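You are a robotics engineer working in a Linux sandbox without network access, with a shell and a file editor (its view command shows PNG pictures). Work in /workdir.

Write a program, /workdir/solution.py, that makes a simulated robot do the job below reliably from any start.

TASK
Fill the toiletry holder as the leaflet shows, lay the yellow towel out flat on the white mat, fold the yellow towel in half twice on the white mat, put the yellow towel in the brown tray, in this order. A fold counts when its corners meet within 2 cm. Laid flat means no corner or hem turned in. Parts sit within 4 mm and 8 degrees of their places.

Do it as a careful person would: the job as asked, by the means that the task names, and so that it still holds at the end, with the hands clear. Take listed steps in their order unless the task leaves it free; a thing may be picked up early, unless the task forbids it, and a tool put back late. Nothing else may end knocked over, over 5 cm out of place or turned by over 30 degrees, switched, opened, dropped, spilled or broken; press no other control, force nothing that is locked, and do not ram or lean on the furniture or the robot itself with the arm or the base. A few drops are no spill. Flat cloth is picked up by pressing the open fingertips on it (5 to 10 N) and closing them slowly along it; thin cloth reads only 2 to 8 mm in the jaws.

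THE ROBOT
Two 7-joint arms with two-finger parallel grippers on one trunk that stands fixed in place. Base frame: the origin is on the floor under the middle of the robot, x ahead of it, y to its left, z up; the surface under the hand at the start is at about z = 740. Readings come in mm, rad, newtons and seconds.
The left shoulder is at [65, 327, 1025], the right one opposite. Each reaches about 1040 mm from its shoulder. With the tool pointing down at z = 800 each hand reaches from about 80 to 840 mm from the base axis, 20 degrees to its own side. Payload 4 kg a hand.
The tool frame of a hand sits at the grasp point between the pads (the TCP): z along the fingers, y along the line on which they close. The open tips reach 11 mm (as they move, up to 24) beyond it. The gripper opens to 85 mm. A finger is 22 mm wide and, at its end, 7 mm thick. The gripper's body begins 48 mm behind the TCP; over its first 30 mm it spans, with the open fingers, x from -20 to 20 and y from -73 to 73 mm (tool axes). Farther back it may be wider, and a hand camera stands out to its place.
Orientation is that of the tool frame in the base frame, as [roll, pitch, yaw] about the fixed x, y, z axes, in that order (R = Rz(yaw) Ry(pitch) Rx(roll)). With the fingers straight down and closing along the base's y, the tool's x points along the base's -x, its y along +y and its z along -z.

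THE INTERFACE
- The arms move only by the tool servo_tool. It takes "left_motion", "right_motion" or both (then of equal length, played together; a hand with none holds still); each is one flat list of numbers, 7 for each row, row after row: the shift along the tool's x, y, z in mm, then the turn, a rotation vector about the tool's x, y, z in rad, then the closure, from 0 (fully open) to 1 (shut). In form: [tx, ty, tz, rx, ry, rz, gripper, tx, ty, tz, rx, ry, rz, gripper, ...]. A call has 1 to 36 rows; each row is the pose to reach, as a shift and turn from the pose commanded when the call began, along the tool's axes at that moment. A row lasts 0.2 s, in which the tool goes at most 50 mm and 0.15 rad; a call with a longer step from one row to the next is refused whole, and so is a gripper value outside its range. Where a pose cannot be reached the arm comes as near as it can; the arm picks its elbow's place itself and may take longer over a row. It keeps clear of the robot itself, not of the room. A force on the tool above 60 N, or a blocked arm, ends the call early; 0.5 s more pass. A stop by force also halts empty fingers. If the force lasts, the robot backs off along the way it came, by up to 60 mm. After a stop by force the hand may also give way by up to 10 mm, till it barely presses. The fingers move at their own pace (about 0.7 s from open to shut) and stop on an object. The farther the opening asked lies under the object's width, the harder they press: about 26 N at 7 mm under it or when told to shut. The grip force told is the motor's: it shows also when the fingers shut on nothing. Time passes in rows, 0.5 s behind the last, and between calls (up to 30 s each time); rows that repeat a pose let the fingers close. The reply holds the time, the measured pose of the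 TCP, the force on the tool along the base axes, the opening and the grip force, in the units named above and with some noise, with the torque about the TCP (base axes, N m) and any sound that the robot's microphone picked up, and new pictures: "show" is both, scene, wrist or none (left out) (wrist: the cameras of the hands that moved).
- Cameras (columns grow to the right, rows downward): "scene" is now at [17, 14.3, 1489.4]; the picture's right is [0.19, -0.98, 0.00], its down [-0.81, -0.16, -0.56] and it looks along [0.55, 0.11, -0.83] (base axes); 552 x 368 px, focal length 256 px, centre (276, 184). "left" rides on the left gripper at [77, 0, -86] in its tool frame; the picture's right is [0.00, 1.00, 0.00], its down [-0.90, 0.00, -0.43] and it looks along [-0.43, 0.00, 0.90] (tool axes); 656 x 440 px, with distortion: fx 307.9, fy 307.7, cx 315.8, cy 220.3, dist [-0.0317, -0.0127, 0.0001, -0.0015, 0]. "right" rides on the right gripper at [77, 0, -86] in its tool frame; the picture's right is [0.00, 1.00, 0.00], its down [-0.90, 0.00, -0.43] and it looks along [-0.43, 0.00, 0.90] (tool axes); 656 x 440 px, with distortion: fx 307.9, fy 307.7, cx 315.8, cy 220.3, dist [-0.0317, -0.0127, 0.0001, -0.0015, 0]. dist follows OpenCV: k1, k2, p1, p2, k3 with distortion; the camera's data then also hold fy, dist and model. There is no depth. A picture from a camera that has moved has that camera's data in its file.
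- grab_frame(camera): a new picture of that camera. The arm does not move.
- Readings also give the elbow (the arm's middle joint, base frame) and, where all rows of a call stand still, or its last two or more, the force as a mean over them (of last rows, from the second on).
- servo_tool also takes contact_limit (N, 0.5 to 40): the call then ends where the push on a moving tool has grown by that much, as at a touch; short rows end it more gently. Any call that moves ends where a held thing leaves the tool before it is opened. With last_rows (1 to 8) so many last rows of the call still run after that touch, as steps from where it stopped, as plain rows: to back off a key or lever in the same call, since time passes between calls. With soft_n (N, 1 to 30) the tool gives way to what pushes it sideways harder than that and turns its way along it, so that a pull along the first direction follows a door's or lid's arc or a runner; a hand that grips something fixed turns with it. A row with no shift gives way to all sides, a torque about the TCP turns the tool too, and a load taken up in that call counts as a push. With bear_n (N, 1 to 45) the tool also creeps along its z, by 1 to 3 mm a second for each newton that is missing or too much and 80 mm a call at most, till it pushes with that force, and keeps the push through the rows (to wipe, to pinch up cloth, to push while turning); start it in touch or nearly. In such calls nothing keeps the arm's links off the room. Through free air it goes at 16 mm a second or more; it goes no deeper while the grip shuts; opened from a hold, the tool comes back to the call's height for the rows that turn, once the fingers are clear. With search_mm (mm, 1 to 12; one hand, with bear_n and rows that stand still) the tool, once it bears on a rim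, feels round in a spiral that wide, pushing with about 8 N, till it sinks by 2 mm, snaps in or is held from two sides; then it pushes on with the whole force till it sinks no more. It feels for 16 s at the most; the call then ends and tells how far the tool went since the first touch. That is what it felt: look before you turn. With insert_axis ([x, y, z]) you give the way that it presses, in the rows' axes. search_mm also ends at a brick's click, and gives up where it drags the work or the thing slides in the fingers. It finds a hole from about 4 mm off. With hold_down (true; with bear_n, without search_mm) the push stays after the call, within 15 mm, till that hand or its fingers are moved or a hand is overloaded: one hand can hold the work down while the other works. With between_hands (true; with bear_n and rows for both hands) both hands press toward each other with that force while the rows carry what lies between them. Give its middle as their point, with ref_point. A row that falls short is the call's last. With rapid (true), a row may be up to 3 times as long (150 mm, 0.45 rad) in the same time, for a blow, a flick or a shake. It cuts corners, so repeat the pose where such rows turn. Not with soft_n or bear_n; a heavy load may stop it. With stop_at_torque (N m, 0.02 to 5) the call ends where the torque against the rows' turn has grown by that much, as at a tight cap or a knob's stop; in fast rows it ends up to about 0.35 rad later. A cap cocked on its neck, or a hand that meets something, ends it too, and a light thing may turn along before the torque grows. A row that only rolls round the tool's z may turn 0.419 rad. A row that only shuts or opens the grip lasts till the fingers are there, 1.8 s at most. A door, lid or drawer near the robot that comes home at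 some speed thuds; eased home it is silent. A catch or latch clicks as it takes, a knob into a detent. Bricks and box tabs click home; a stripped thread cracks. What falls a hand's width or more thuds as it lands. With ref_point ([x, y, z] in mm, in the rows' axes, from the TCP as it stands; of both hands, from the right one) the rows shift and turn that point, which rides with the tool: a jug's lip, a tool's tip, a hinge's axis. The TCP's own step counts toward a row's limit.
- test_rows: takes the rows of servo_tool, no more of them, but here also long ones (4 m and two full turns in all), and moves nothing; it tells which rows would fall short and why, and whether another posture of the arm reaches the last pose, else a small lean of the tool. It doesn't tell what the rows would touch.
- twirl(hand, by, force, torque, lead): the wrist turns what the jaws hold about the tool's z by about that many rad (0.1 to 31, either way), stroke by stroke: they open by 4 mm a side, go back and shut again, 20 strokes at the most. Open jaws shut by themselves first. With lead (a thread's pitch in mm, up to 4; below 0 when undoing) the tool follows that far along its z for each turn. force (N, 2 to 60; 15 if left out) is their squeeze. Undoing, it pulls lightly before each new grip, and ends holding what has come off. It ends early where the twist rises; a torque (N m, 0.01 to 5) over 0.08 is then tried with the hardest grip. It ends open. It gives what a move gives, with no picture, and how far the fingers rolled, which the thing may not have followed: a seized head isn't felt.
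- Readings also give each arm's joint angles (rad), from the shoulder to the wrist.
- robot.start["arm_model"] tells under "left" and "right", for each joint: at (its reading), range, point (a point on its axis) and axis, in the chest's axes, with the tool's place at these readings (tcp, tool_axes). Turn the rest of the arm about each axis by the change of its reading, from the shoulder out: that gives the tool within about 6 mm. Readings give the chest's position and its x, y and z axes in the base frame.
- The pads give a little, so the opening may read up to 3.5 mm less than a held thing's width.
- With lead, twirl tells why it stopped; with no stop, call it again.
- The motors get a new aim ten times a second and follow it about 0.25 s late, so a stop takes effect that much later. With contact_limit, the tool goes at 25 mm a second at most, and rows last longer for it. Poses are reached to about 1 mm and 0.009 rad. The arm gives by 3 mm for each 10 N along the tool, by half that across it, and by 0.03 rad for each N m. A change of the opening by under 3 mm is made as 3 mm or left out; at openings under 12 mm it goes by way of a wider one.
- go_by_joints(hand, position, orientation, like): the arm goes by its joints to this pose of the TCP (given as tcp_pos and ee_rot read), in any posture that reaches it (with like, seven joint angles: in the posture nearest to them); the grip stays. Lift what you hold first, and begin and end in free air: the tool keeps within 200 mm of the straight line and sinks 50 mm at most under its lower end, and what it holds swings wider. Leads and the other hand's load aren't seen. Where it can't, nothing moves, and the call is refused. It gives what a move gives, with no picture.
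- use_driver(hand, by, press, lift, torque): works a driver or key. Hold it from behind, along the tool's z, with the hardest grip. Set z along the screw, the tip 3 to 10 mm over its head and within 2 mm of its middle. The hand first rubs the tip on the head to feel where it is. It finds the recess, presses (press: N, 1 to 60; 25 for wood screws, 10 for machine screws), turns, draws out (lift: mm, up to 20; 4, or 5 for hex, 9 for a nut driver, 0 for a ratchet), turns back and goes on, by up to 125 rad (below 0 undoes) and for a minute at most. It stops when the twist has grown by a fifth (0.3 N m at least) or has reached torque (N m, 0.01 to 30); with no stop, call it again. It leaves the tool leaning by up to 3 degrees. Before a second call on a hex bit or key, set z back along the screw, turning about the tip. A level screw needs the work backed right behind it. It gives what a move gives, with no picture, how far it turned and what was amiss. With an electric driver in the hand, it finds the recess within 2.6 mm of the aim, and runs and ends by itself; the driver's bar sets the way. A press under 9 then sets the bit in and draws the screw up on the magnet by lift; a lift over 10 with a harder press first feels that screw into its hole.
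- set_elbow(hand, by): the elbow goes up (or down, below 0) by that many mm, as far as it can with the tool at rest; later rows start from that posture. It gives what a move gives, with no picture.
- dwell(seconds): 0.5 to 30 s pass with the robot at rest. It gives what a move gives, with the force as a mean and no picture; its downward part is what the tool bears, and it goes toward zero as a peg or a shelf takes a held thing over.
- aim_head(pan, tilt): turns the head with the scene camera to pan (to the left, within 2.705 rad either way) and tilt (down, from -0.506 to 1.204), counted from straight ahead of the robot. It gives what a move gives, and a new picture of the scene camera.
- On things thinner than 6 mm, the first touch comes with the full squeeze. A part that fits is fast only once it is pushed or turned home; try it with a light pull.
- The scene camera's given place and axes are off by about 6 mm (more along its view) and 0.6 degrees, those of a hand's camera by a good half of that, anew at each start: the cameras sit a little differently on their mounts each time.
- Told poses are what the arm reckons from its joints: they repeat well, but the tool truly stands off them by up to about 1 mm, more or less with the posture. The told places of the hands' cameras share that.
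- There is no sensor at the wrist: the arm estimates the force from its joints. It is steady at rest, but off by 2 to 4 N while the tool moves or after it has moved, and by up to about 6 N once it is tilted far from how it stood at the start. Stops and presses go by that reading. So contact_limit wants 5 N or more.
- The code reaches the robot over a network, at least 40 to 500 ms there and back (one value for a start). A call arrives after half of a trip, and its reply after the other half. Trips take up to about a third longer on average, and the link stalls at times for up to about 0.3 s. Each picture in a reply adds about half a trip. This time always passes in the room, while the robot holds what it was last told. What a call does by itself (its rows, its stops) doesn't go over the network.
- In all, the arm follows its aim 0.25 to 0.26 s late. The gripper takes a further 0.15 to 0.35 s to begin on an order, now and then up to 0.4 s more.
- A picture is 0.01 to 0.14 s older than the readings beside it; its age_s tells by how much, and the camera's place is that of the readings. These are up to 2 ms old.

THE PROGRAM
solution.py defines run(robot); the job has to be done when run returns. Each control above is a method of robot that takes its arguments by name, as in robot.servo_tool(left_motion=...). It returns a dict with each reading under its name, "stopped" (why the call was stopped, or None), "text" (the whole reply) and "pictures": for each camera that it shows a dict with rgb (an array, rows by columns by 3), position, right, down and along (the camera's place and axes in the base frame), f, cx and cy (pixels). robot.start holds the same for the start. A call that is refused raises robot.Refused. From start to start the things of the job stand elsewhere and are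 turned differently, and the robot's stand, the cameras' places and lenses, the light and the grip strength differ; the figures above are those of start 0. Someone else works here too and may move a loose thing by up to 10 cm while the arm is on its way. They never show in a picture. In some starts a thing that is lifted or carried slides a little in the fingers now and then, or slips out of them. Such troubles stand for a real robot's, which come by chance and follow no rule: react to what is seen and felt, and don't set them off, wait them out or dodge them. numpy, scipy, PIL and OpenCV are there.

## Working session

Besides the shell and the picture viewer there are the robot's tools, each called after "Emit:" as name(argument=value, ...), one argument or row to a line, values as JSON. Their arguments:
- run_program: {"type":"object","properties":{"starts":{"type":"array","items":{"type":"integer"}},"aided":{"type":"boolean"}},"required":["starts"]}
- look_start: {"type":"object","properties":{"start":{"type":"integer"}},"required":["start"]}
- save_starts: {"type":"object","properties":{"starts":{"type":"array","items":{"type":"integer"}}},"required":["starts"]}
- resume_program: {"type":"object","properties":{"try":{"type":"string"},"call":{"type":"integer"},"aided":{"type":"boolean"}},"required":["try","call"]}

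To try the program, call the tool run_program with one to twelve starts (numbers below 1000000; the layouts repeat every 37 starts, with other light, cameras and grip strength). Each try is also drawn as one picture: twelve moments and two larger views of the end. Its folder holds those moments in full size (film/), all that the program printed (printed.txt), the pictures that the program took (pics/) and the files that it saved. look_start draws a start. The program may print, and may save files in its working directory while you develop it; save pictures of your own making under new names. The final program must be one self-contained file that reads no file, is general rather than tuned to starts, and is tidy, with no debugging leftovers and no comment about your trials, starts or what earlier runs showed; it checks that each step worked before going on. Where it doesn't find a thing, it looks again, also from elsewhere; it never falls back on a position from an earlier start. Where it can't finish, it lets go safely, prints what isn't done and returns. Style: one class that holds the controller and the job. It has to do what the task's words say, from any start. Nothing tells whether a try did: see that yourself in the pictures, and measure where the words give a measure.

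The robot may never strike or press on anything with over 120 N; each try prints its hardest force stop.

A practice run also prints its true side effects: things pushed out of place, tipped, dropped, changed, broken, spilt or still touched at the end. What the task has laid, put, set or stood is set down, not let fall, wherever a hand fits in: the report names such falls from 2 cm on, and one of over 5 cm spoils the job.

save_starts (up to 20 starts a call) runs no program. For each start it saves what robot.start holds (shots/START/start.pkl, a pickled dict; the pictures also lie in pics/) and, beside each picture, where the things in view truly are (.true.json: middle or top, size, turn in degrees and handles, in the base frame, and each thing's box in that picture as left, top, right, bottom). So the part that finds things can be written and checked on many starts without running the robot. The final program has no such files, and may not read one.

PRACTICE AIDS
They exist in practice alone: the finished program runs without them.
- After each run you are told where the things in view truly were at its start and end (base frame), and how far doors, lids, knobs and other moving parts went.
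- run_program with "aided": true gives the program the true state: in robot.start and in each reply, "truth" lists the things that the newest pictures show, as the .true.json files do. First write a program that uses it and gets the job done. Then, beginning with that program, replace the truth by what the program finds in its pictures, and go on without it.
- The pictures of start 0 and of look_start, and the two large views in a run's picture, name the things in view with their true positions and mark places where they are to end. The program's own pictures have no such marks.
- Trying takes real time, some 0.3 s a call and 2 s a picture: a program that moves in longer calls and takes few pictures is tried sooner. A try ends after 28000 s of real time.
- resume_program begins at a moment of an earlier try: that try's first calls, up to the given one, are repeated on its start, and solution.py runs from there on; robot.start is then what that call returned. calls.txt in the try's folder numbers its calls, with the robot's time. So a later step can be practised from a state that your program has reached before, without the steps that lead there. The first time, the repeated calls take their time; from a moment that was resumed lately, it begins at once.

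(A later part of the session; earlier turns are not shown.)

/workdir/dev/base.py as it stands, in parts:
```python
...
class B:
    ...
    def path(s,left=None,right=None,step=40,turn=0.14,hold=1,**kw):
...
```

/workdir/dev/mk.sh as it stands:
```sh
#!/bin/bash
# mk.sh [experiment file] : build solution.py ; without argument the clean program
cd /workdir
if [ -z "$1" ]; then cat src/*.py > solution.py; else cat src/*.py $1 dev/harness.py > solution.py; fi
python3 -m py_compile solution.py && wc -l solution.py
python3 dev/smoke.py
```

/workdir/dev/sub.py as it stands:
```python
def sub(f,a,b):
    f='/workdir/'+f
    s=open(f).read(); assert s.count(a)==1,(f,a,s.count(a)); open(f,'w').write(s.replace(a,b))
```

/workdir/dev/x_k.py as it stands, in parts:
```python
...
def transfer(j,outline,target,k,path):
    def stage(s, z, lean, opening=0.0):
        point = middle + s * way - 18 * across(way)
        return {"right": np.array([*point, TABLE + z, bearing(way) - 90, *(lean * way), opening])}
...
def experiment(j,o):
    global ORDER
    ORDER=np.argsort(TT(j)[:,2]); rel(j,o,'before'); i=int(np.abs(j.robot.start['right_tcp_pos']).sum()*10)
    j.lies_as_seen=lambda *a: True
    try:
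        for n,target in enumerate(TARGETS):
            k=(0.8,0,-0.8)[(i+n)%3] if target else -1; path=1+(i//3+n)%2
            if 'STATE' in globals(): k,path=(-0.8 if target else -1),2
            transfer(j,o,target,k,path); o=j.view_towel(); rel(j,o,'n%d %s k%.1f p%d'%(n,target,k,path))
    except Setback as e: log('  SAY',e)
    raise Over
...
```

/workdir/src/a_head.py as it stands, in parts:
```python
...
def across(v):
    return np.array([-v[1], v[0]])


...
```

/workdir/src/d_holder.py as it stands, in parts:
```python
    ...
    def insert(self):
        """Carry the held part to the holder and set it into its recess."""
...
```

Emit:
resume_program(
  try="063_start2",
  call=98,
  aided=true,
)

```text
start 2: the program ran to its end; ended at 332 s after 34 calls; force stops 0; side effects: none; picture: runs/079_start2/film.png
truly, at the start (base frame, mm): toiletry holder middle [404.0, 402.0, 754.0], turned -101.0 degrees; orange hair wash bottle middle [669.0, 343.0, 783.0], turned 16.0 degrees; green hair balm bottle middle [597.0, 391.0, 783.0], turned 157.0 degrees; blue shower gel bottle middle [451.0, 589.0, 783.0], turned 10.0 degrees; purple hand cream bottle middle [576.0, 561.0, 783.0], turned -25.0 degrees; red bath foam bottle middle [680.0, 470.0, 783.0], turned -89.0 degrees; pink soap bar middle [505.0, 535.0, 762.0], turned 165.0 degrees; yellow towel middle [424.0, -325.0, 752.0], its own corners [[338.0, -226.0, 743.0], [426.0, -498.0, 745.0], [502.0, -411.0, 743.0], [425.0, -158.0, 761.0]], 46% lying open; white mat top [530.0, 100.0, 742.0], turned -90.0 degrees; brown tray top [691.0, -243.0, 745.0], turned -59.0 degrees; toiletry leaflet middle [881.0, 290.0, 873.0], turned -104.0 degrees
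truly, at the end (base frame, mm): toiletry holder middle [404.0, 402.0, 754.0], turned -101.0 degrees; orange hair wash bottle middle [669.0, 343.0, 783.0], turned 16.0 degrees; green hair balm bottle middle [597.0, 391.0, 783.0], turned 157.0 degrees; blue shower gel bottle middle [451.0, 589.0, 783.0], turned 10.0 degrees; purple hand cream bottle middle [576.0, 561.0, 783.0], turned -25.0 degrees; red bath foam bottle middle [680.0, 470.0, 783.0], turned -89.0 degrees; pink soap bar middle [505.0, 535.0, 762.0], turned 165.0 degrees; yellow towel middle [709.0, -238.0, 759.0], its own corners [[810.0, -251.0, 759.0], [805.0, -255.0, 775.0], [796.0, -254.0, 748.0], [801.0, -249.0, 754.0]], 26% lying open; white mat top [530.0, 100.0, 742.0], turned -90.0 degrees; brown tray top [691.0, -243.0, 745.0], turned -59.0 degrees; brown tray middle [691.0, -243.0, 752.0], turned -59.0 degrees
```

```bash
cd /workdir; grep -hE "REL|TRC|SAY|Error" runs/079*/log.txt | cut -c1-170
```

```text
  REL before box [156.0, 151.0] [[1, 1], [9, -4], [-9, -2]] [5, 11, 14, 31] max 18
  TRC pinch w18 z14 [ 0. -0.] F10 [[31, -52, 5], [32, -50, 12], [39, -52, 18], [33, -47, 30]]
  TRC hang w16 z124 [13.  8.] F-1 [[22, -55, 93], [31, -50, 105], [33, -55, 113], [34, -47, 137]]
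  TRC land w12 z24 [ 0. -0.] F8 [[33, -51, 8], [36, -46, 13], [37, -53, 18], [36, -45, 33]]
  TRC open w79 z12 [-0. -0.] F2 [[23, -50, 8], [25, -49, 14], [34, -55, 18], [29, -55, 32]]
  REL n0 tray k-0.8 p2 box [148.0, 158.0] [[2, 1], [11, -5], [7, -5]] [8, 13, 18, 32] max 12
  TRC pinch w19 z18 [-0. -0.] F9 [[28, -44, 8], [35, -42, 14], [42, -47, 21], [42, -42, 35]]
  TRC land w18 z20 [0. 0.] F5 [[29, -44, 8], [36, -42, 13], [42, -46, 20], [44, -42, 34]]
  TRC open w78 z10 [-0. -0.] F3 [[39, -47, 8], [47, -45, 14], [53, -51, 20], [52, -50, 33]]
  REL n1 None k-1.0 p2 box [153.0, 157.0] [[7, 1], [13, -6], [7, -6]] [8, 14, 19, 35] max 14
```

```bash
cd /workdir && python3 - <<'EOF'
import sys; sys.path.insert(0,'dev')
from sub import sub
sub('dev/x_k.py','''            k=(0.8,0,-0.8)[(i+n)%3] if target else -1; path=1+(i//3+n)%2
''','''            k=(-0.8,0.8,-0.8,-1)[n]; path=2
''')
sub('dev/x_k.py','''            transfer(j,o,target,k,path);''','''            global ASIDE; ASIDE=(18,18,28,28)[n]
            transfer(j,o,target,k,path);''')
sub('dev/x_k.py','s * way - 18 * across(way)','s * way - ASIDE * across(way)')
EOF
dev/mk.sh dev/x_k.py
```

```text
1529 solution.py
smoke ok: servo_tool
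```

Emit:
run_program(
  starts=[55,57,58,61,63,65,67,68,69,71,72,74],
  aided=true,
)

```text
start 55: the program ran to its end; ended at 575 s after 261 calls; force stops 0; side effects: none; picture: runs/080_start55/film.png
truly, at the start (base frame, mm): toiletry holder middle [420.0, 360.0, 755.0], turned -90.0 degrees; orange hair wash bottle middle [689.0, 633.0, 783.0], turned 157.0 degrees; green hair balm bottle middle [565.0, 366.0, 783.0], turned -27.0 degrees; blue shower gel bottle middle [499.0, 568.0, 783.0], turned -82.0 degrees; purple hand cream bottle middle [757.0, 539.0, 783.0], turned -179.0 degrees; red bath foam bottle middle [631.0, 390.0, 783.0], turned -119.0 degrees; pink soap bar middle [541.0, 501.0, 762.0], turned -160.0 degrees; yellow towel middle [425.0, -246.0, 752.0], its own corners [[345.0, -142.0, 743.0], [417.0, -419.0, 745.0], [498.0, -337.0, 743.0], [436.0, -79.0, 761.0]], 46% lying open; white mat top [530.0, 150.0, 742.0], turned -90.0 degrees; brown tray top [652.0, -172.0, 745.0], turned -85.0 degrees; brown tray middle [652.0, -172.0, 752.0], turned -85.0 degrees
truly, at the end (base frame, mm): toiletry holder middle [422.0, 403.0, 755.0], turned -91.0 degrees; orange hair wash bottle middle [450.0, 457.0, 791.0], turned 165.0 degrees; green hair balm bottle middle [450.0, 403.0, 792.0], turned -39.0 degrees; blue shower gel bottle middle [449.0, 350.0, 793.0], turned -93.0 degrees; purple hand cream bottle middle [394.0, 458.0, 791.0], turned -134.0 degrees; red bath foam bottle middle [394.0, 404.0, 792.0], turned -131.0 degrees; pink soap bar middle [393.0, 350.0, 772.0], turned -91.0 degrees; yellow towel middle [669.0, -173.0, 759.0], its own corners [[745.0, -224.0, 764.0], [730.0, -241.0, 748.0],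 [740.0, -234.0, 754.0], [741.0, -227.0, 759.0]], 25% lying open; white mat top [530.0, 150.0, 742.0], turned -90.0 degrees; brown tray top [653.0, -172.0, 745.0], turned -85.0 degrees

start 57: the program ran to its end; ended at 578 s after 271 calls; force stops 0; side effects: none; picture: runs/080_start57/film.png
truly, at the start (base frame, mm): toiletry holder middle [483.0, 389.0, 754.0], turned -91.0 degrees; orange hair wash bottle middle [675.0, 300.0, 783.0], turned 47.0 degrees; green hair balm bottle middle [606.0, 457.0, 783.0], turned -144.0 degrees; blue shower gel bottle middle [531.0, 522.0, 783.0], turned 120.0 degrees; purple hand cream bottle middle [600.0, 330.0, 783.0], turned -82.0 degrees; red bath foam bottle middle [659.0, 372.0, 783.0], turned -89.0 degrees; pink soap bar middle [756.0, 423.0, 762.0], turned 117.0 degrees; yellow towel middle [484.0, -305.0, 752.0], its own corners [[408.0, -199.0, 743.0], [469.0, -478.0, 745.0], [554.0, -399.0, 743.0], [501.0, -139.0, 761.0]], 46% lying open; white mat top [580.0, 100.0, 742.0], turned -90.0 degrees; brown tray top [794.0, -222.0, 745.0], turned -84.0 degrees; toiletry leaflet middle [909.0, 314.0, 873.0], turned -92.0 degrees
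truly, at the end (base frame, mm): toiletry holder middle [482.0, 389.0, 754.0], turned -91.0 degrees; orange hair wash bottle middle [511.0, 442.0, 791.0], turned 55.0 degrees; green hair balm bottle middle [510.0, 388.0, 791.0], turned -136.0 degrees; blue shower gel bottle middle [509.0, 333.0, 791.0], turned 128.0 degrees; purple hand cream bottle middle [456.0, 443.0, 791.0], turned -75.0 degrees; red bath foam bottle middle [453.0, 389.0, 791.0], turned -80.0 degrees; pink soap bar middle [453.0, 335.0, 770.0], turned 89.0 degrees; yellow towel middle [828.0, -218.0, 765.0], its own corners [[901.0, -268.0, 760.0], [902.0, -253.0, 768.0], [893.0, -264.0, 748.0], [900.0, -253.0, 751.0]], 22% lying open; white mat top [580.0, 100.0, 742.0], turned -90.0 degrees; brown tray top [795.0, -222.0, 745.0], turned -84.0 degrees

start 58: the program ran to its end; ended at 601 s after 287 calls; force stops 0; side effects: none; picture: runs/080_start58/film.png
truly, at the start (base frame, mm): toiletry holder middle [472.0, 393.0, 754.0], turned -96.0 degrees; orange hair wash bottle middle [641.0, 417.0, 783.0], turned -169.0 degrees; green hair balm bottle middle [615.0, 336.0, 783.0], turned 86.0 degrees; blue shower gel bottle middle [605.0, 508.0, 783.0], turned -123.0 degrees; purple hand cream bottle middle [739.0, 406.0, 783.0], turned 136.0 degrees; red bath foam bottle middle [695.0, 338.0, 783.0], turned -13.0 degrees; pink soap bar middle [395.0, 562.0, 762.0], turned -61.0 degrees; yellow towel middle [431.0, -338.0, 752.0], its own corners [[345.0, -239.0, 743.0], [433.0, -511.0, 745.0], [509.0, -424.0, 743.0], [432.0, -171.0, 761.0]], 46% lying open; white mat top [530.0, 100.0, 742.0], turned -90.0 degrees; brown tray top [672.0, -241.0, 745.0], turned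 -99.0 degrees; brown tray middle [672.0, -241.0, 752.0], turned -99.0 degrees
truly, at the end (base frame, mm): toiletry holder middle [472.0, 393.0, 754.0], turned -96.0 degrees; orange hair wash bottle middle [505.0, 444.0, 791.0], turned -165.0 degrees; green hair balm bottle middle [499.0, 390.0, 791.0], turned 87.0 degrees; blue shower gel bottle middle [493.0, 336.0, 791.0], turned -120.0 degrees; purple hand cream bottle middle [450.0, 450.0, 791.0], turned 136.0 degrees; red bath foam bottle middle [444.0, 396.0, 791.0], turned -8.0 degrees; pink soap bar middle [439.0, 342.0, 770.0], turned -96.0 degrees; yellow towel middle [689.0, -247.0, 761.0], its own corners [[756.0, -324.0, 755.0], [763.0, -308.0, 772.0], [758.0, -296.0, 748.0], [752.0, -307.0, 753.0]], 25% lying open; white mat top [530.0, 100.0, 742.0], turned -90.0 degrees; brown tray top [672.0, -241.0, 745.0], turned -99.0 degrees

start 61: the program ran to its end; ended at 579 s after 271 calls; force stops 0; side effects: none; picture: runs/080_start61/film.png
truly, at the start (base frame, mm): toiletry holder middle [463.0, 417.0, 754.0], turned -91.0 degrees; orange hair wash bottle middle [718.0, 340.0, 783.0], turned -93.0 degrees; green hair balm bottle middle [718.0, 425.0, 783.0], turned 128.0 degrees; blue shower gel bottle middle [665.0, 321.0, 783.0], turned 89.0 degrees; purple hand cream bottle middle [716.0, 544.0, 783.0], turned -160.0 degrees; red bath foam bottle middle [563.0, 389.0, 783.0], turned -156.0 degrees; pink soap bar middle [577.0, 479.0, 762.0], turned -115.0 degrees; yellow towel middle [488.0, -300.0, 752.0], its own corners [[406.0, -198.0, 743.0], [483.0, -473.0, 745.0], [563.0, -389.0, 743.0], [496.0, -133.0, 761.0]], 46% lying open; white mat top [580.0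, 100.0, 742.0], turned -90.0 degrees; brown tray top [729.0, -218.0, 745.0], turned -93.0 degrees; brown tray middle [729.0, -218.0, 752.0], turned -93.0 degrees
truly, at the end (base frame, mm): toiletry holder middle [462.0, 417.0, 754.0], turned -91.0 degrees; orange hair wash bottle middle [491.0, 470.0, 791.0], turned -85.0 degrees; green hair balm bottle middle [489.0, 416.0, 791.0], turned 137.0 degrees; blue shower gel bottle middle [489.0, 362.0, 791.0], turned 97.0 degrees; purple hand cream bottle middle [435.0, 471.0, 791.0], turned -166.0 degrees; red bath foam bottle middle [435.0, 418.0, 791.0], turned -145.0 degrees; pink soap bar middle [432.0, 365.0, 770.0], turned -91.0 degrees; yellow towel middle [765.0, -217.0, 768.0], its own corners [[817.0, -277.0, 770.0], [776.0, -256.0, 747.0], [827.0, -276.0, 748.0], [822.0, -275.0, 755.0]], 19% lying open; white mat top [580.0, 100.0, 742.0], turned -90.0 degrees; brown tray top [729.0, -218.0, 745.0], turned -93.0 degrees

start 63: the program ran to its end; ended at 628 s after 268 calls; force stops 0; side effects: none; picture: runs/080_start63/film.png
truly, at the start (base frame, mm): toiletry holder middle [470.0, 430.0, 754.0], turned -89.0 degrees; orange hair wash bottle middle [648.0, 510.0, 783.0], turned 40.0 degrees; green hair balm bottle middle [620.0, 368.0, 783.0], turned 78.0 degrees; blue shower gel bottle middle [598.0, 426.0, 783.0], turned -123.0 degrees; purple hand cream bottle middle [516.0, 596.0, 783.0], turned 163.0 degrees; red bath foam bottle middle [717.0, 530.0, 783.0], turned 84.0 degrees; pink soap bar middle [780.0, 376.0, 762.0], turned 177.0 degrees; yellow towel middle [475.0, -210.0, 752.0], its own corners [[392.0, -109.0, 743.0], [472.0, -383.0, 745.0], [551.0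, -298.0, 743.0], [481.0, -43.0, 761.0]], 45% lying open; white mat top [580.0, 150.0, 742.0], turned -90.0 degrees; brown tray top [752.0, -190.0, 745.0], turned -73.0 degrees
truly, at the end (base frame, mm): toiletry holder middle [470.0, 430.0, 754.0], turned -89.0 degrees; orange hair wash bottle middle [498.0, 484.0, 791.0], turned 30.0 degrees; green hair balm bottle middle [498.0, 430.0, 791.0], turned 71.0 degrees; blue shower gel bottle middle [499.0, 376.0, 791.0], turned -133.0 degrees; purple hand cream bottle middle [442.0, 483.0, 791.0], turned 169.0 degrees; red bath foam bottle middle [442.0, 430.0, 791.0], turned 75.0 degrees; pink soap bar middle [443.0, 377.0, 770.0], turned 90.0 degrees; yellow towel middle [773.0, -187.0, 759.0], its own corners [[866.0, -228.0, 759.0], [848.0, -229.0, 774.0], [865.0, -213.0, 750.0], [863.0, -214.0, 757.0]], 26% lying open; white mat top [580.0, 150.0, 742.0], turned -90.0 degrees; brown tray top [752.0, -190.0, 745.0], turned -73.0 degrees

start 65: the program ran to its end; ended at 649 s after 305 calls; force stops 0; side effects: none; picture: runs/080_start65/film.png
truly, at the start (base frame, mm): toiletry holder middle [422.0, 341.0, 754.0], turned -90.0 degrees; orange hair wash bottle middle [411.0, 527.0, 783.0], turned 87.0 degrees; green hair balm bottle middle [637.0, 305.0, 783.0], turned -124.0 degrees; blue shower gel bottle middle [573.0, 250.0, 783.0], turned -142.0 degrees; purple hand cream bottle middle [557.0, 475.0, 783.0], turned -103.0 degrees; red bath foam bottle middle [555.0, 542.0, 783.0], turned -57.0 degrees; pink soap bar middle [573.0, 393.0, 762.0], turned -21.0 degrees; yellow towel middle [433.0, -335.0, 752.0], its own corners [[346.0, -237.0, 743.0], [436.0, -508.0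, 745.0], [512.0, -421.0, 743.0], [433.0, -168.0, 761.0]], 45% lying open; white mat top [530.0, 50.0, 742.0], turned -90.0 degrees; brown tray top [706.0, -292.0, 745.0], turned -94.0 degrees; toiletry leaflet middle [815.0, 257.0, 873.0], turned -85.0 degrees; brown tray middle [706.0, -292.0, 752.0], turned -94.0 degrees
truly, at the end (base frame, mm): toiletry holder middle [423.0, 341.0, 754.0], turned -90.0 degrees; orange hair wash bottle middle [451.0, 395.0, 791.0], turned 78.0 degrees; green hair balm bottle middle [451.0, 342.0, 791.0], turned -114.0 degrees; blue shower gel bottle middle [452.0, 288.0, 791.0], turned -137.0 degrees; purple hand cream bottle middle [395.0, 395.0, 791.0], turned -91.0 degrees; red bath foam bottle middle [395.0, 342.0, 791.0], turned -47.0 degrees; pink soap bar middle [395.0, 288.0, 770.0], turned -90.0 degrees; yellow towel middle [736.0, -291.0, 761.0], its own corners [[803.0, -356.0, 764.0], [804.0, -348.0, 768.0], [803.0, -350.0, 748.0], [803.0, -346.0, 756.0]], 24% lying open; white mat top [530.0, 50.0, 742.0], turned -90.0 degrees; brown tray top [706.0, -292.0, 745.0], turned -94.0 degrees

start 67: the program ran to its end; ended at 596 s after 250 calls; force stops 0; side effects: none; picture: runs/080_start67/film.png
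truly, at the start (base frame, mm): toiletry holder middle [418.0, 351.0, 754.0], turned -85.0 degrees; orange hair wash bottle middle [659.0, 433.0, 783.0], turned -67.0 degrees; green hair balm bottle middle [709.0, 266.0, 783.0], turned 101.0 degrees; blue shower gel bottle middle [595.0, 413.0, 783.0], turned 115.0 degrees; purple hand cream bottle middle [563.0, 274.0, 783.0], turned 126.0 degrees; red bath foam bottle middle [521.0, 350.0, 783.0], turned -49.0 degrees; pink soap bar middle [573.0, 490.0, 762.0], turned -137.0 degrees; yellow towel middle [423.0, -340.0, 752.0], its own corners [[338.0, -240.0, 743.0], [423.0, -513.0, 745.0], [500.0, -427.0, 743.0], [427.0, -173.0, 761.0]], 45% lying open; white mat top [530.0, 50.0, 742.0], turned -90.0 degrees; brown tray top [711.0, -277.0, 745.0], turned -97.0 degrees; brown tray middle [711.0, -277.0, 752.0], turned -97.0 degrees
truly, at the end (base frame, mm): toiletry holder middle [418.0, 351.0, 754.0], turned -85.0 degrees; orange hair wash bottle middle [440.0, 407.0, 791.0], turned -73.0 degrees; green hair balm bottle middle [446.0, 353.0, 791.0], turned 96.0 degrees; blue shower gel bottle middle [451.0, 300.0, 791.0], turned 109.0 degrees; purple hand cream bottle middle [385.0, 401.0, 791.0], turned 121.0 degrees; red bath foam bottle middle [390.0, 348.0, 791.0], turned -54.0 degrees; pink soap bar middle [395.0, 295.0, 770.0], turned -85.0 degrees; yellow towel middle [725.0, -282.0, 762.0], its own corners [[786.0, -346.0, 768.0], [740.0, -333.0, 748.0], [752.0, -351.0, 748.0], [783.0, -343.0, 753.0]], 23% lying open; white mat top [530.0, 50.0, 742.0], turned -90.0 degrees; brown tray top [711.0, -277.0, 745.0], turned -97.0 degrees

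start 68: the program ran to its end; ended at 792 s after 343 calls; force stops 0; side effects: none; picture: runs/080_start68/film.png
truly, at the start (base frame, mm): toiletry holder middle [421.0, 450.0, 754.0], turned 88.0 degrees; orange hair wash bottle middle [652.0, 483.0, 783.0], turned 30.0 degrees; green hair balm bottle middle [447.0, 311.0, 783.0], turned 169.0 degrees; blue shower gel bottle middle [588.0, 315.0, 783.0], turned 78.0 degrees; purple hand cream bottle middle [518.0, 296.0, 783.0], turned -21.0 degrees; red bath foam bottle middle [535.0, 473.0, 783.0], turned 136.0 degrees; pink soap bar middle [693.0, 332.0, 762.0], turned -28.0 degrees; yellow towel middle [422.0, -315.0, 752.0], its own corners [[344.0, -210.0, 743.0], [410.0, -488.0, 745.0], [493.0, -408.0, 743.0], [437.0, -148.0, 761.0]], 46% lying open; white mat top [530.0, 50.0, 742.0], turned -90.0 degrees; brown tray top [760.0, -255.0, 745.0], turned -81.0 degrees; brown tray middle [760.0, -255.0, 752.0], turned -81.0 degrees
truly, at the end (base frame, mm): toiletry holder middle [421.0, 450.0, 754.0], turned 88.0 degrees; orange hair wash bottle middle [390.0, 398.0, 791.0], turned 38.0 degrees; green hair balm bottle middle [392.0, 451.0, 791.0], turned 178.0 degrees; blue shower gel bottle middle [394.0, 505.0, 791.0], turned 86.0 degrees; purple hand cream bottle middle [447.0, 396.0, 791.0], turned -12.0 degrees; red bath foam bottle middle [448.0, 450.0, 791.0], turned 145.0 degrees; pink soap bar middle [450.0, 504.0, 770.0], turned -92.0 degrees; yellow towel middle [782.0, -254.0, 763.0], its own corners [[851.0, -310.0, 754.0], [855.0, -302.0, 775.0], [830.0, -305.0, 748.0], [834.0, -299.0, 750.0]], 23% lying open; white mat top [530.0, 50.0, 742.0], turned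 -90.0 degrees; brown tray top [760.0, -255.0, 745.0], turned -81.0 degrees

start 69: the program ran to its end; ended at 698 s after 286 calls; force stops 0; side effects: none; picture: runs/080_start69/film.png
truly, at the start (base frame, mm): toiletry holder middle [420.0, 353.0, 754.0], turned -87.0 degrees; orange hair wash bottle middle [651.0, 363.0, 783.0], turned 106.0 degrees; green hair balm bottle middle [467.0, 553.0, 783.0], turned -112.0 degrees; blue shower gel bottle middle [577.0, 322.0, 783.0], turned -17.0 degrees; purple hand cream bottle middle [594.0, 498.0, 783.0], turned -144.0 degrees; red bath foam bottle middle [597.0, 423.0, 783.0], turned 147.0 degrees; pink soap bar middle [521.0, 348.0, 762.0], turned 90.0 degrees; yellow towel middle [431.0, -339.0, 752.0], its own corners [[353.0, -234.0, 743.0], [419.0, -512.0, 745.0], [502.0, -432.0, 743.0], [446.0, -172.0, 761.0]], 46% lying open; white mat top [530.0, 50.0, 742.0], turned -90.0 degrees; brown tray top [681.0, -248.0, 745.0], turned -87.0 degrees; brown tray middle [681.0, -248.0, 752.0], turned -87.0 degrees
truly, at the end (base frame, mm): toiletry holder middle [420.0, 353.0, 754.0], turned -87.0 degrees; orange hair wash bottle middle [446.0, 408.0, 791.0], turned 99.0 degrees; green hair balm bottle middle [448.0, 354.0, 791.0], turned -121.0 degrees; blue shower gel bottle middle [451.0, 302.0, 791.0], turned -24.0 degrees; purple hand cream bottle middle [389.0, 405.0, 791.0], turned -154.0 degrees; red bath foam bottle middle [392.0, 351.0, 791.0], turned 139.0 degrees; pink soap bar middle [395.0, 298.0, 770.0], turned 93.0 degrees; yellow towel middle [716.0, -253.0, 758.0], its own corners [[786.0, -316.0, 759.0], [787.0, -305.0, 769.0], [793.0, -317.0, 748.0],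 [794.0, -307.0, 756.0]], 26% lying open; white mat top [530.0, 50.0, 742.0], turned -90.0 degrees; brown tray top [689.0, -248.0, 745.0], turned -86.0 degrees

start 71: the program ran to its end; ended at 530 s after 250 calls; force stops 0; side effects: none; picture: runs/080_start71/film.png
truly, at the start (base frame, mm): toiletry holder middle [402.0, 435.0, 754.0], turned -90.0 degrees; orange hair wash bottle middle [541.0, 405.0, 783.0], turned 64.0 degrees; green hair balm bottle middle [651.0, 401.0, 783.0], turned -145.0 degrees; blue shower gel bottle middle [614.0, 320.0, 783.0], turned -134.0 degrees; purple hand cream bottle middle [512.0, 474.0, 783.0], turned 17.0 degrees; red bath foam bottle middle [691.0, 324.0, 783.0], turned -6.0 degrees; pink soap bar middle [583.0, 506.0, 762.0], turned 82.0 degrees; yellow towel middle [421.0, -306.0, 752.0], its own corners [[338.0, -205.0, 743.0], [418.0, -479.0, 745.0], [497.0, -394.0, 743.0], [427.0, -139.0, 761.0]], 46% lying open; white mat top [530.0, 100.0, 742.0], turned -90.0 degrees; brown tray top [707.0, -240.0, 745.0], turned -110.0 degrees; brown tray middle [707.0, -240.0, 752.0], turned -110.0 degrees; toiletry leaflet middle [857.0, 217.0, 873.0], turned -79.0 degrees
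truly, at the end (base frame, mm): toiletry holder middle [401.0, 435.0, 754.0], turned -90.0 degrees; orange hair wash bottle middle [429.0, 489.0, 791.0], turned 73.0 degrees; green hair balm bottle middle [429.0, 435.0, 791.0], turned -138.0 degrees; blue shower gel bottle middle [429.0, 380.0, 791.0], turned -124.0 degrees; purple hand cream bottle middle [374.0, 488.0, 791.0], turned 8.0 degrees; red bath foam bottle middle [373.0, 434.0, 791.0], turned -16.0 degrees; pink soap bar middle [373.0, 381.0, 770.0], turned 90.0 degrees; yellow towel middle [737.0, -255.0, 760.0], its own corners [[772.0, -335.0, 765.0], [787.0, -328.0, 748.0], [778.0, -340.0, 752.0], [783.0, -336.0, 762.0]], 24% lying open; white mat top [530.0, 100.0, 742.0], turned -90.0 degrees; brown tray top [710.0, -241.0, 745.0], turned -109.0 degrees

start 72: the program ran to its end; ended at 566 s after 266 calls; force stops 0; side effects: none; picture: runs/080_start72/film.png
truly, at the start (base frame, mm): toiletry holder middle [425.0, 440.0, 754.0], turned -99.0 degrees; orange hair wash bottle middle [548.0, 530.0, 783.0], turned 176.0 degrees; green hair balm bottle middle [608.0, 460.0, 783.0], turned 1.0 degrees; blue shower gel bottle middle [584.0, 343.0, 783.0], turned -89.0 degrees; purple hand cream bottle middle [529.0, 325.0, 783.0], turned -92.0 degrees; red bath foam bottle middle [665.0, 367.0, 783.0], turned 81.0 degrees; pink soap bar middle [675.0, 496.0, 762.0], turned -179.0 degrees; yellow towel middle [433.0, -266.0, 752.0], its own corners [[343.0, -170.0, 743.0], [442.0, -439.0, 745.0], [514.0, -349.0, 743.0], [428.0, -99.0, 761.0]], 46% lying open; white mat top [530.0, 100.0, 742.0], turned -90.0 degrees; brown tray top [657.0, -218.0, 745.0], turned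 -81.0 degrees; brown tray middle [657.0, -218.0, 752.0], turned -81.0 degrees
truly, at the end (base frame, mm): toiletry holder middle [425.0, 439.0, 754.0], turned -99.0 degrees; orange hair wash bottle middle [460.0, 488.0, 791.0], turned 178.0 degrees; green hair balm bottle middle [452.0, 434.0, 791.0], turned 2.0 degrees; blue shower gel bottle middle [444.0, 382.0, 791.0], turned -87.0 degrees; purple hand cream bottle middle [406.0, 497.0, 791.0], turned -88.0 degrees; red bath foam bottle middle [397.0, 443.0, 791.0], turned 83.0 degrees; pink soap bar middle [389.0, 391.0, 770.0], turned -98.0 degrees; yellow towel middle [689.0, -216.0, 762.0], its own corners [[766.0, -264.0, 758.0], [754.0, -255.0, 775.0], [756.0, -269.0, 748.0], [769.0, -257.0, 755.0]], 25% lying open; white mat top [530.0, 100.0, 742.0], turned -90.0 degrees; brown tray top [660.0, -218.0, 745.0], turned -80.0 degrees

start 74: the program ran to its end; ended at 572 s after 254 calls; force stops 0; side effects: none; picture: runs/080_start74/film.png
truly, at the start (base frame, mm): toiletry holder middle [435.0, 549.0, 754.0], turned -17.0 degrees; orange hair wash bottle middle [586.0, 602.0, 783.0], turned -42.0 degrees; green hair balm bottle middle [634.0, 525.0, 783.0], turned -119.0 degrees; blue shower gel bottle middle [673.0, 648.0, 783.0], turned 15.0 degrees; purple hand cream bottle middle [402.0, 429.0, 783.0], turned 156.0 degrees; red bath foam bottle middle [633.0, 399.0, 783.0], turned 165.0 degrees; pink soap bar middle [487.0, 404.0, 762.0], turned -100.0 degrees; yellow towel middle [440.0, -202.0, 752.0], its own corners [[359.0, -99.0, 743.0], [433.0, -375.0, 745.0], [514.0, -292.0, 743.0], [450.0, -35.0, 761.0]], 46% lying open; white mat top [530.0, 150.0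, 742.0], turned -90.0 degrees; brown tray top [666.0, -171.0, 745.0], turned -71.0 degrees
truly, at the end (base frame, mm): toiletry holder middle [435.0, 550.0, 754.0], turned -17.0 degrees; orange hair wash bottle middle [392.0, 593.0, 791.0], turned -38.0 degrees; green hair balm bottle middle [443.0, 576.0, 791.0], turned -116.0 degrees; blue shower gel bottle middle [494.0, 561.0, 791.0], turned 19.0 degrees; purple hand cream bottle middle [376.0, 538.0, 791.0], turned 160.0 degrees; red bath foam bottle middle [428.0, 523.0, 791.0], turned 167.0 degrees; pink soap bar middle [478.0, 508.0, 770.0], turned 163.0 degrees; yellow towel middle [682.0, -163.0, 767.0], its own corners [[755.0, -209.0, 767.0], [751.0, -171.0, 748.0], [756.0, -190.0, 751.0], [758.0, -193.0, 756.0]], 20% lying open; white mat top [530.0, 150.0, 742.0], turned -90.0 degrees; brown tray top [666.0, -171.0, 745.0], turned -71.0 degrees
```

```bash
cd /workdir; for f in runs/080*/log.txt; do echo "## $f"; grep -hE "REL|SAY|Error" $f | cut -c1-130; done
```

```text
## runs/080_start55/log.txt
  REL before box [151.0, 151.0] [[12, 1], [14, 4], [9, 5]] [5, 10, 17, 30] max 15
  REL n0 tray k-0.8 p2 box [153.0, 156.0] [[13, 0], [15, 5], [14, 5]] [8, 14, 20, 27] max 16
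  REL n1 mat k0.8 p2 box [151.0, 164.0] [[16, 4], [14, 8], [8, 6]] [5, 11, 17, 24] max 16
  REL n2 tray k-0.8 p2 box [157.0, 156.0] [[24, 4], [26, 10], [30, 11]] [8, 9, 16, 22] max 32
  REL n3 None k-1.0 p2 box [154.0, 159.0] [[11, 5], [14, 11], [18, 13]] [8, 14, 19, 24] max 23
## runs/080_start57/log.txt
  REL before box [156.0, 155.0] [[9, 5], [15, -8], [7, 5]] [5, 10, 15, 31] max 17
  REL n0 tray k-0.8 p2 box [140.0, 155.0] [[9, 8], [9, -5], [8, 11]] [8, 12, 17, 30] max 16
  REL n1 mat k0.8 p2 box [133.0, 151.0] [[18, 12], [15, -5], [17, 14]] [5, 9, 14, 26] max 22
  REL n2 tray k-0.8 p2 box [126.0, 159.0] [[15, 9], [12, -7], [14, 9]] [8, 8, 16, 26] max 18
  REL n3 None k-1.0 p2 box [139.0, 154.0] [[11, 7], [5, -7], [13, 6]] [8, 11, 20, 28] max 15
## runs/080_start58/log.txt
  SAY Trying again: a move ended early: stopped in row 7 (left hand): the held thing left the tool; the commanded pose is now the 
  REL before box [155.0, 157.0] [[11, 1], [10, -14], [7, 7]] [5, 11, 18, 33] max 21
  REL n0 tray k-0.8 p2 box [155.0, 155.0] [[5, 4], [9, -10], [8, 4]] [8, 13, 17, 35] max 15
  REL n1 mat k0.8 p2 box [144.0, 156.0] [[-6, 3], [-2, -10], [-5, 4]] [5, 11, 14, 32] max 14
  REL n2 tray k-0.8 p2 box [149.0, 160.0] [[-9, -12], [-8, -28], [-5, -15]] [8, 13, 15, 33] max 29
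  REL n3 None k-1.0 p2 box [153.0, 162.0] [[-7, -11], [-4, -28], [4, -12]] [8, 13, 15, 32] max 28
## runs/080_start61/log.txt
  SAY Trying again: the soap has slid in the fingers.
  REL before box [150.0, 150.0] [[13, -2], [14, -1], [11, 4]] [5, 10, 18, 29] max 14
  REL n0 tray k-0.8 p2 box [139.0, 157.0] [[15, -3], [17, -1], [12, -1]] [8, 15, 24, 32] max 17
  REL n1 mat k0.8 p2 box [136.0, 159.0] [[5, -6], [0, -6], [-7, -7]] [5, 20, 25, 29] max 12
  REL n2 tray k-0.8 p2 box [120.0, 156.0] [[55, -12], [49, -11], [42, -13]] [7, 8, 16, 28] max 57
  REL n3 None k-1.0 p2 box [118.0, 154.0] [[47, -29], [42, -27], [37, -28]] [7, 8, 15, 30] max 55
## runs/080_start63/log.txt
  REL before box [161.0, 154.0] [[7, 1], [19, -8], [-2, 2]] [5, 10, 11, 33] max 24
  REL n0 tray k-0.8 p2 box [154.0, 155.0] [[0, 0], [10, -8], [-10, -1]] [8, 14, 17, 34] max 21
  REL n1 mat k0.8 p2 box [152.0, 152.0] [[0, 0], [3, -13], [-19, -8]] [6, 13, 17, 32] max 23
  REL n2 tray k-0.8 p2 box [155.0, 155.0] [[-3, -2], [0, -15], [-23, -11]] [10, 17, 20, 35] max 25
  REL n3 None k-1.0 p2 box [154.0, 155.0] [[-2, 0], [-5, -14], [-22, -8]] [10, 17, 19, 34] max 23
## runs/080_start65/log.txt
  SAY Trying again: a move ended early: stopped in row 4 (left hand): the held thing left the tool; the commanded pose is now the 
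  SAY Trying again: the purple has slid in the fingers.
  REL before box [155.0, 155.0] [[6, 2], [13, -8], [6, 4]] [5, 12, 17, 32] max 15
  REL n0 tray k-0.8 p2 box [146.0, 156.0] [[8, 4], [6, -8], [6, 2]] [8, 15, 19, 32] max 12
  REL n1 mat k0.8 p2 box [144.0, 153.0] [[5, 7], [5, -4], [0, 7]] [5, 12, 17, 27] max 12
  REL n2 tray k-0.8 p2 box [148.0, 154.0] [[-1, 5], [1, -6], [-3, 3]] [8, 15, 20, 28] max 11
  REL n3 None k-1.0 p2 box [150.0, 155.0] [[0, 4], [-1, -6], [1, 2]] [8, 16, 24, 28] max 10
## runs/080_start67/log.txt
  REL before box [150.0, 151.0] [[9, 0], [9, 1], [4, 2]] [5, 11, 17, 29] max 9
  REL n0 tray k-0.8 p2 box [152.0, 154.0] [[0, -10], [3, -5], [-1, -5]] [8, 13, 20, 30] max 10
  REL n1 mat k0.8 p2 box [150.0, 157.0] [[-9, -15], [-7, -8], [-14, -9]] [6, 11, 20, 28] max 18
  REL n2 tray k-0.8 p2 box [154.0, 156.0] [[1, -22], [-1, -14], [0, -15]] [8, 10, 17, 25] max 22
  REL n3 None k-1.0 p2 box [153.0, 153.0] [[10, -19], [42, -14], [45, -17]] [8, 8, 13, 28] max 48
## runs/080_start68/log.txt
  REL before box [159.0, 154.0] [[9, 4], [16, -4], [-2, 1]] [5, 9, 12, 34] max 19
  REL n0 tray k-0.8 p2 box [155.0, 156.0] [[-1, 4], [5, -4], [-6, -1]] [8, 14, 18, 34] max 11
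  REL n1 mat k0.8 p2 box [146.0, 162.0] [[-2, 4], [4, -7], [-4, -5]] [5, 11, 16, 31] max 12
  REL n2 tray k-0.8 p2 box [157.0, 158.0] [[5, 6], [0, -10], [-2, -4]] [8, 17, 20, 35] max 17
  REL n3 None k-1.0 p2 box [145.0, 159.0] [[5, 5], [19, -10], [25, -4]] [8, 10, 14, 35] max 25
## runs/080_start69/log.txt
  SAY Trying again: a move ended early: stopped in row 5 (left hand): the held thing left the tool; the commanded pose is now the 
  REL before box [152.0, 154.0] [[5, 3], [8, -6], [1, 0]] [5, 11, 16, 31] max 11
  REL n0 tray k-0.8 p2 box [153.0, 156.0] [[6, 5], [6, -6], [3, 2]] [8, 14, 19, 34] max 11
  REL n1 mat k0.8 p2 box [149.0, 150.0] [[2, 7], [-7, -4], [-6, 5]] [5, 13, 17, 30] max 14
  REL n2 tray k-0.8 p2 box [154.0, 157.0] [[1, 9], [-9, 1], [-10, 12]] [8, 17, 21, 32] max 16
  REL n3 None k-1.0 p2 box [156.0, 158.0] [[2, 10], [-7, 2], [-4, 13]] [8, 16, 19, 29] max 13
## runs/080_start71/log.txt
  REL before box [151.0, 149.0] [[9, 0], [10, -1], [7, 1]] [5, 11, 19, 29] max 10
  REL n0 tray k-0.8 p2 box [147.0, 155.0] [[17, -11], [16, -9], [11, -10]] [8, 24, 33, 39] max 20
  REL n1 mat k0.8 p2 box [145.0, 149.0] [[-14, -12], [-9, -8], [-20, -8]] [5, 10, 20, 29] max 22
  REL n2 tray k-0.8 p2 box [150.0, 151.0] [[-11, -15], [-9, -10], [-21, -12]] [8, 12, 22, 28] max 25
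  REL n3 None k-1.0 p2 box [144.0, 151.0] [[-5, -14], [-2, -9], [-12, -11]] [8, 12, 22, 25] max 17
## runs/080_start72/log.txt
  REL before box [158.0, 150.0] [[9, 3], [9, -2], [-4, 9]] [5, 12, 18, 24] max 17
  REL n0 tray k-0.8 p2 box [158.0, 155.0] [[11, 4], [12, -2], [1, 9]] [8, 15, 21, 27] max 15
  REL n1 mat k0.8 p2 box [155.0, 154.0] [[12, 4], [9, -1], [-5, 9]] [5, 14, 17, 27] max 18
  REL n2 tray k-0.8 p2 box [151.0, 159.0] [[16, 7], [9, 0], [-3, 12]] [8, 16, 19, 28] max 20
  REL n3 None k-1.0 p2 box [151.0, 162.0] [[16, 7], [11, 2], [2, 14]] [8, 15, 18, 35] max 18
## runs/080_start74/log.txt
  REL before box [151.0, 153.0] [[9, -1], [11, 1], [4, -5]] [5, 10, 16, 28] max 11
  REL n0 tray k-0.8 p2 box [140.0, 154.0] [[71, -9], [75, -5], [65, -14]] [7, 8, 13, 18] max 75
  REL n1 mat k0.8 p2 box [142.0, 154.0] [[-4, -14], [-2, -12], [-19, -21]] [5, 8, 15, 18] max 29
  REL n2 tray k-0.8 p2 box [134.0, 158.0] [[-7, -18], [-7, -19], [-20, -31]] [8, 10, 16, 23] max 36
  REL n3 None k-1.0 p2 box [135.0, 156.0] [[-3, -19], [-3, -23], [-12, -36]] [8, 11, 16, 27] max 38
```

```bash
cd /workdir && for f in runs/080*/log.txt; do echo "## $f"; grep -hE "TRC" $f | head -4 | cut -c7-130; done; for s in 61 55; do echo "## $s n2"; grep -hE "TRC" runs/080_start$s/log.txt | sed -n 9,12p | cut -c7-130; done; for s in 67 68; do echo "## $s n3"; grep -hE "TRC" runs/080_start$s/log.txt | tail -3 | cut -c7-130; done
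```

```text
## runs/080_start55/log.txt
pinch w19 z15 [1. 2.] F9 [[22, -53, 5], [36, -50, 11], [38, -45, 16], [39, -42, 21]]
hang w18 z126 [15.  1.] F-2 [[21, -53, 108], [32, -52, 107], [33, -48, 113], [33, -46, 124]]
land w15 z25 [1. 0.] F4 [[19, -56, 8], [34, -56, 9], [31, -50, 15], [28, -50, 23]]
open w78 z12 [-0.  0.] F-1 [[34, -58, 8], [47, -58, 12], [50, -54, 17], [50, -53, 23]]
## runs/080_start57/log.txt
pinch w17 z16 [1. 3.] F9 [[18, -50, 5], [32, -38, 6], [41, -48, 9], [40, -37, 22]]
hang w16 z124 [15.  2.] F0 [[18, -49, 104], [27, -43, 106], [35, -52, 122], [36, -39, 138]]
land w15 z26 [8. 1.] F9 [[31, -48, 14], [37, -41, 15], [38, -54, 28], [40, -37, 37]]
open w79 z15 [8. 1.] F2 [[34, -56, 8], [42, -48, 14], [43, -60, 20], [39, -46, 32]]
## runs/080_start58/log.txt
pinch w17 z14 [0. 0.] F8 [[17, -43, 5], [34, -42, 5], [37, -56, 9], [37, -27, 26]]
hang w16 z124 [15. -2.] F2 [[19, -50, 98], [29, -45, 103], [34, -56, 117], [34, -31, 134]]
land w14 z23 [0. 0.] F5 [[33, -48, 8], [37, -43, 13], [34, -58, 16], [33, -34, 33]]
open w78 z12 [-0.  0.] F2 [[42, -47, 8], [47, -43, 13], [52, -57, 18], [50, -40, 35]]
## runs/080_start61/log.txt
pinch w20 z15 [0. 4.] F10 [[25, -50, 5], [39, -51, 9], [40, -49, 15], [41, -40, 21]]
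hang w16 z124 [15. -1.] F0 [[8, -51, 81], [26, -54, 97], [32, -53, 110], [28, -47, 123]]
land w15 z27 [1. 0.] F10 [[15, -52, 8], [35, -55, 13], [35, -52, 19], [27, -48, 28]]
open w78 z12 [ 0. -0.] F2 [[36, -49, 8], [51, -52, 16], [53, -48, 22], [49, -48, 31]]
## runs/080_start63/log.txt
pinch w19 z16 [ 1. 11.] F10 [[13, -50, 5], [23, -50, 6], [34, -60, 5], [37, -39, 32]]
hang w18 z125 [14.  4.] F1 [[9, -53, 106], [22, -52, 121], [27, -62, 124], [29, -37, 153]]
land w16 z25 [3. 1.] F7 [[21, -54, 9], [24, -51, 22], [31, -60, 25], [31, -38, 49]]
open w78 z13 [2. 0.] F2 [[34, -55, 8], [34, -55, 14], [45, -64, 17], [26, -54, 37]]
## runs/080_start65/log.txt
pinch w20 z14 [1. 0.] F10 [[22, -47, 5], [30, -43, 10], [40, -50, 16], [40, -38, 22]]
hang w18 z126 [15. -1.] F-3 [[19, -49, 104], [29, -43, 111], [36, -52, 122], [38, -39, 138]]
land w17 z25 [ 1. -0.] F6 [[32, -42, 8], [37, -36, 17], [42, -46, 23], [40, -38, 31]]
open w78 z13 [ 0. -0.] F-1 [[43, -51, 8], [52, -46, 15], [50, -57, 21], [53, -46, 30]]
## runs/080_start67/log.txt
pinch w16 z16 [ 0. -0.] F10 [[28, -48, 5], [39, -47, 11], [41, -44, 17], [38, -33, 29]]
hang w16 z126 [15. -2.] F-2 [[11, -45, 80], [29, -49, 97], [36, -47, 111], [37, -37, 131]]
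land w14 z24 [1. 0.] F5 [[44, -40, 8], [40, -47, 14], [40, -42, 21], [37, -33, 33]]
open w78 z13 [ 0. -0.] F0 [[53, -42, 8], [54, -52, 14], [57, -46, 21], [55, -46, 26]]
## runs/080_start68/log.txt
pinch w14 z15 [0. 0.] F9 [[23, -47, 5], [30, -44, 9], [39, -53, 15], [34, -43, 29]]
hang w13 z124 [15.  3.] F-1 [[20, -56, 99], [32, -46, 109], [36, -54, 115], [33, -42, 141]]
land w12 z22 [3. 0.] F4 [[32, -55, 8], [34, -46, 14], [39, -52, 18], [34, -42, 38]]
open w78 z13 [2. 0.] F1 [[41, -50, 8], [39, -46, 14], [45, -54, 19], [34, -52, 35]]
## runs/080_start69/log.txt
pinch w17 z14 [0. 0.] F9 [[24, -51, 5], [35, -45, 11], [40, -53, 17], [43, -39, 27]]
hang w16 z126 [15.  1.] F-3 [[8, -54, 89], [24, -48, 102], [36, -55, 119], [36, -47, 136]]
land w14 z25 [1. 0.] F4 [[32, -53, 8], [34, -46, 14], [33, -57, 18], [36, -46, 29]]
open w78 z12 [-0. -0.] F-2 [[46, -54, 8], [52, -49, 14], [52, -59, 20], [51, -50, 31]]
## runs/080_start71/log.txt
pinch w16 z16 [-0.  0.] F9 [[29, -47, 5], [36, -48, 11], [37, -47, 17], [35, -31, 34]]
hang w15 z124 [14. -5.] F-1 [[16, -42, 75], [33, -47, 102], [32, -49, 112], [40, -26, 135]]
land w14 z24 [1. 0.] F4 [[26, -40, 7], [42, -42, 19], [39, -40, 30], [32, -26, 45]]
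open w78 z13 [0. 0.] F2 [[42, -39, 7], [60, -49, 23], [61, -45, 30], [58, -43, 38]]
## runs/080_start72/log.txt
pinch w19 z15 [ 0. -0.] F9 [[22, -55, 5], [36, -51, 10], [38, -55, 16], [30, -39, 22]]
hang w18 z124 [15.  3.] F-2 [[15, -58, 106], [33, -51, 108], [36, -56, 123], [28, -41, 136]]
land w14 z23 [-0.  0.] F6 [[23, -58, 8], [35, -54, 15], [30, -60, 21], [27, -41, 28]]
open w78 z13 [-0.  0.] F2 [[41, -56, 8], [52, -51, 14], [53, -57, 20], [43, -46, 28]]
## runs/080_start74/log.txt
pinch w17 z16 [ 0. -0.] F7 [[28, -47, 5], [39, -47, 10], [41, -44, 16], [41, -45, 23]]
hang w16 z125 [14.  5.] F2 [[15, -46, 74], [29, -49, 95], [30, -50, 103], [30, -53, 122]]
land w15 z28 [ 0. -0.] F11 [[-8, -44, 7], [36, -47, 8], [40, -42, 16], [35, -48, 28]]
open w78 z12 [-0. -0.] F3 [[-27, -45, 7], [37, -55, 8], [41, -50, 13], [30, -59, 22]]
## 61 n2
pinch w21 z18 [-0.  0.] F7 [[24, -31, 4], [36, -33, 11], [33, -30, 16], [29, -30, 21]]
hang w20 z124 [15. -1.] F0 [[10, -14, 71], [29, -31, 93], [33, -32, 112], [28, -30, 126]]
land w18 z28 [1. 0.] F12 [[5, -28, 6], [37, -33, 20], [31, -34, 25], [27, -30, 32]]
open w78 z13 [-0. -0.] F2 [[-13, -28, 7], [42, -36, 8], [35, -35, 17], [27, -39, 31]]
## 55 n2
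pinch w18 z14 [0. 0.] F6 [[0, -42, 6], [20, -39, 5], [23, -33, 12], [23, -32, 18]]
hang w17 z125 [15.  1.] F-2 [[5, -43, 117], [17, -44, 114], [21, -38, 119], [22, -33, 129]]
land w15 z22 [0. 0.] F4 [[-8, -38, 16], [16, -46, 8], [21, -38, 16], [22, -34, 23]]
open w78 z12 [-0. -0.] F-1 [[6, -49, 8], [29, -46, 11], [31, -39, 18], [35, -37, 23]]
## 67 n3
pinch w18 z17 [-0. -0.] F7 [[3, -22, 7], [16, -43, 8], [19, -34, 12], [21, -32, 22]]
land w18 z18 [ 0. -0.] F5 [[3, -22, 7], [16, -43, 9], [19, -34, 13], [21, -32, 23]]
open w78 z9 [-0. -0.] F0 [[-23, -23, 8], [-13, -43, 8], [20, -36, 14], [20, -38, 31]]
## 68 n3
pinch w17 z20 [  7. -12.] F9 [[18, -27, 7], [24, -21, 9], [25, -37, 15], [31, -25, 28]]
land w16 z21 [  9. -12.] F5 [[19, -28, 7], [24, -22, 9], [25, -36, 16], [31, -25, 28]]
open w78 z12 [  8. -12.] F5 [[-1, -28, 8], [4, -22, 9], [15, -40, 17], [19, -34, 37]]
```

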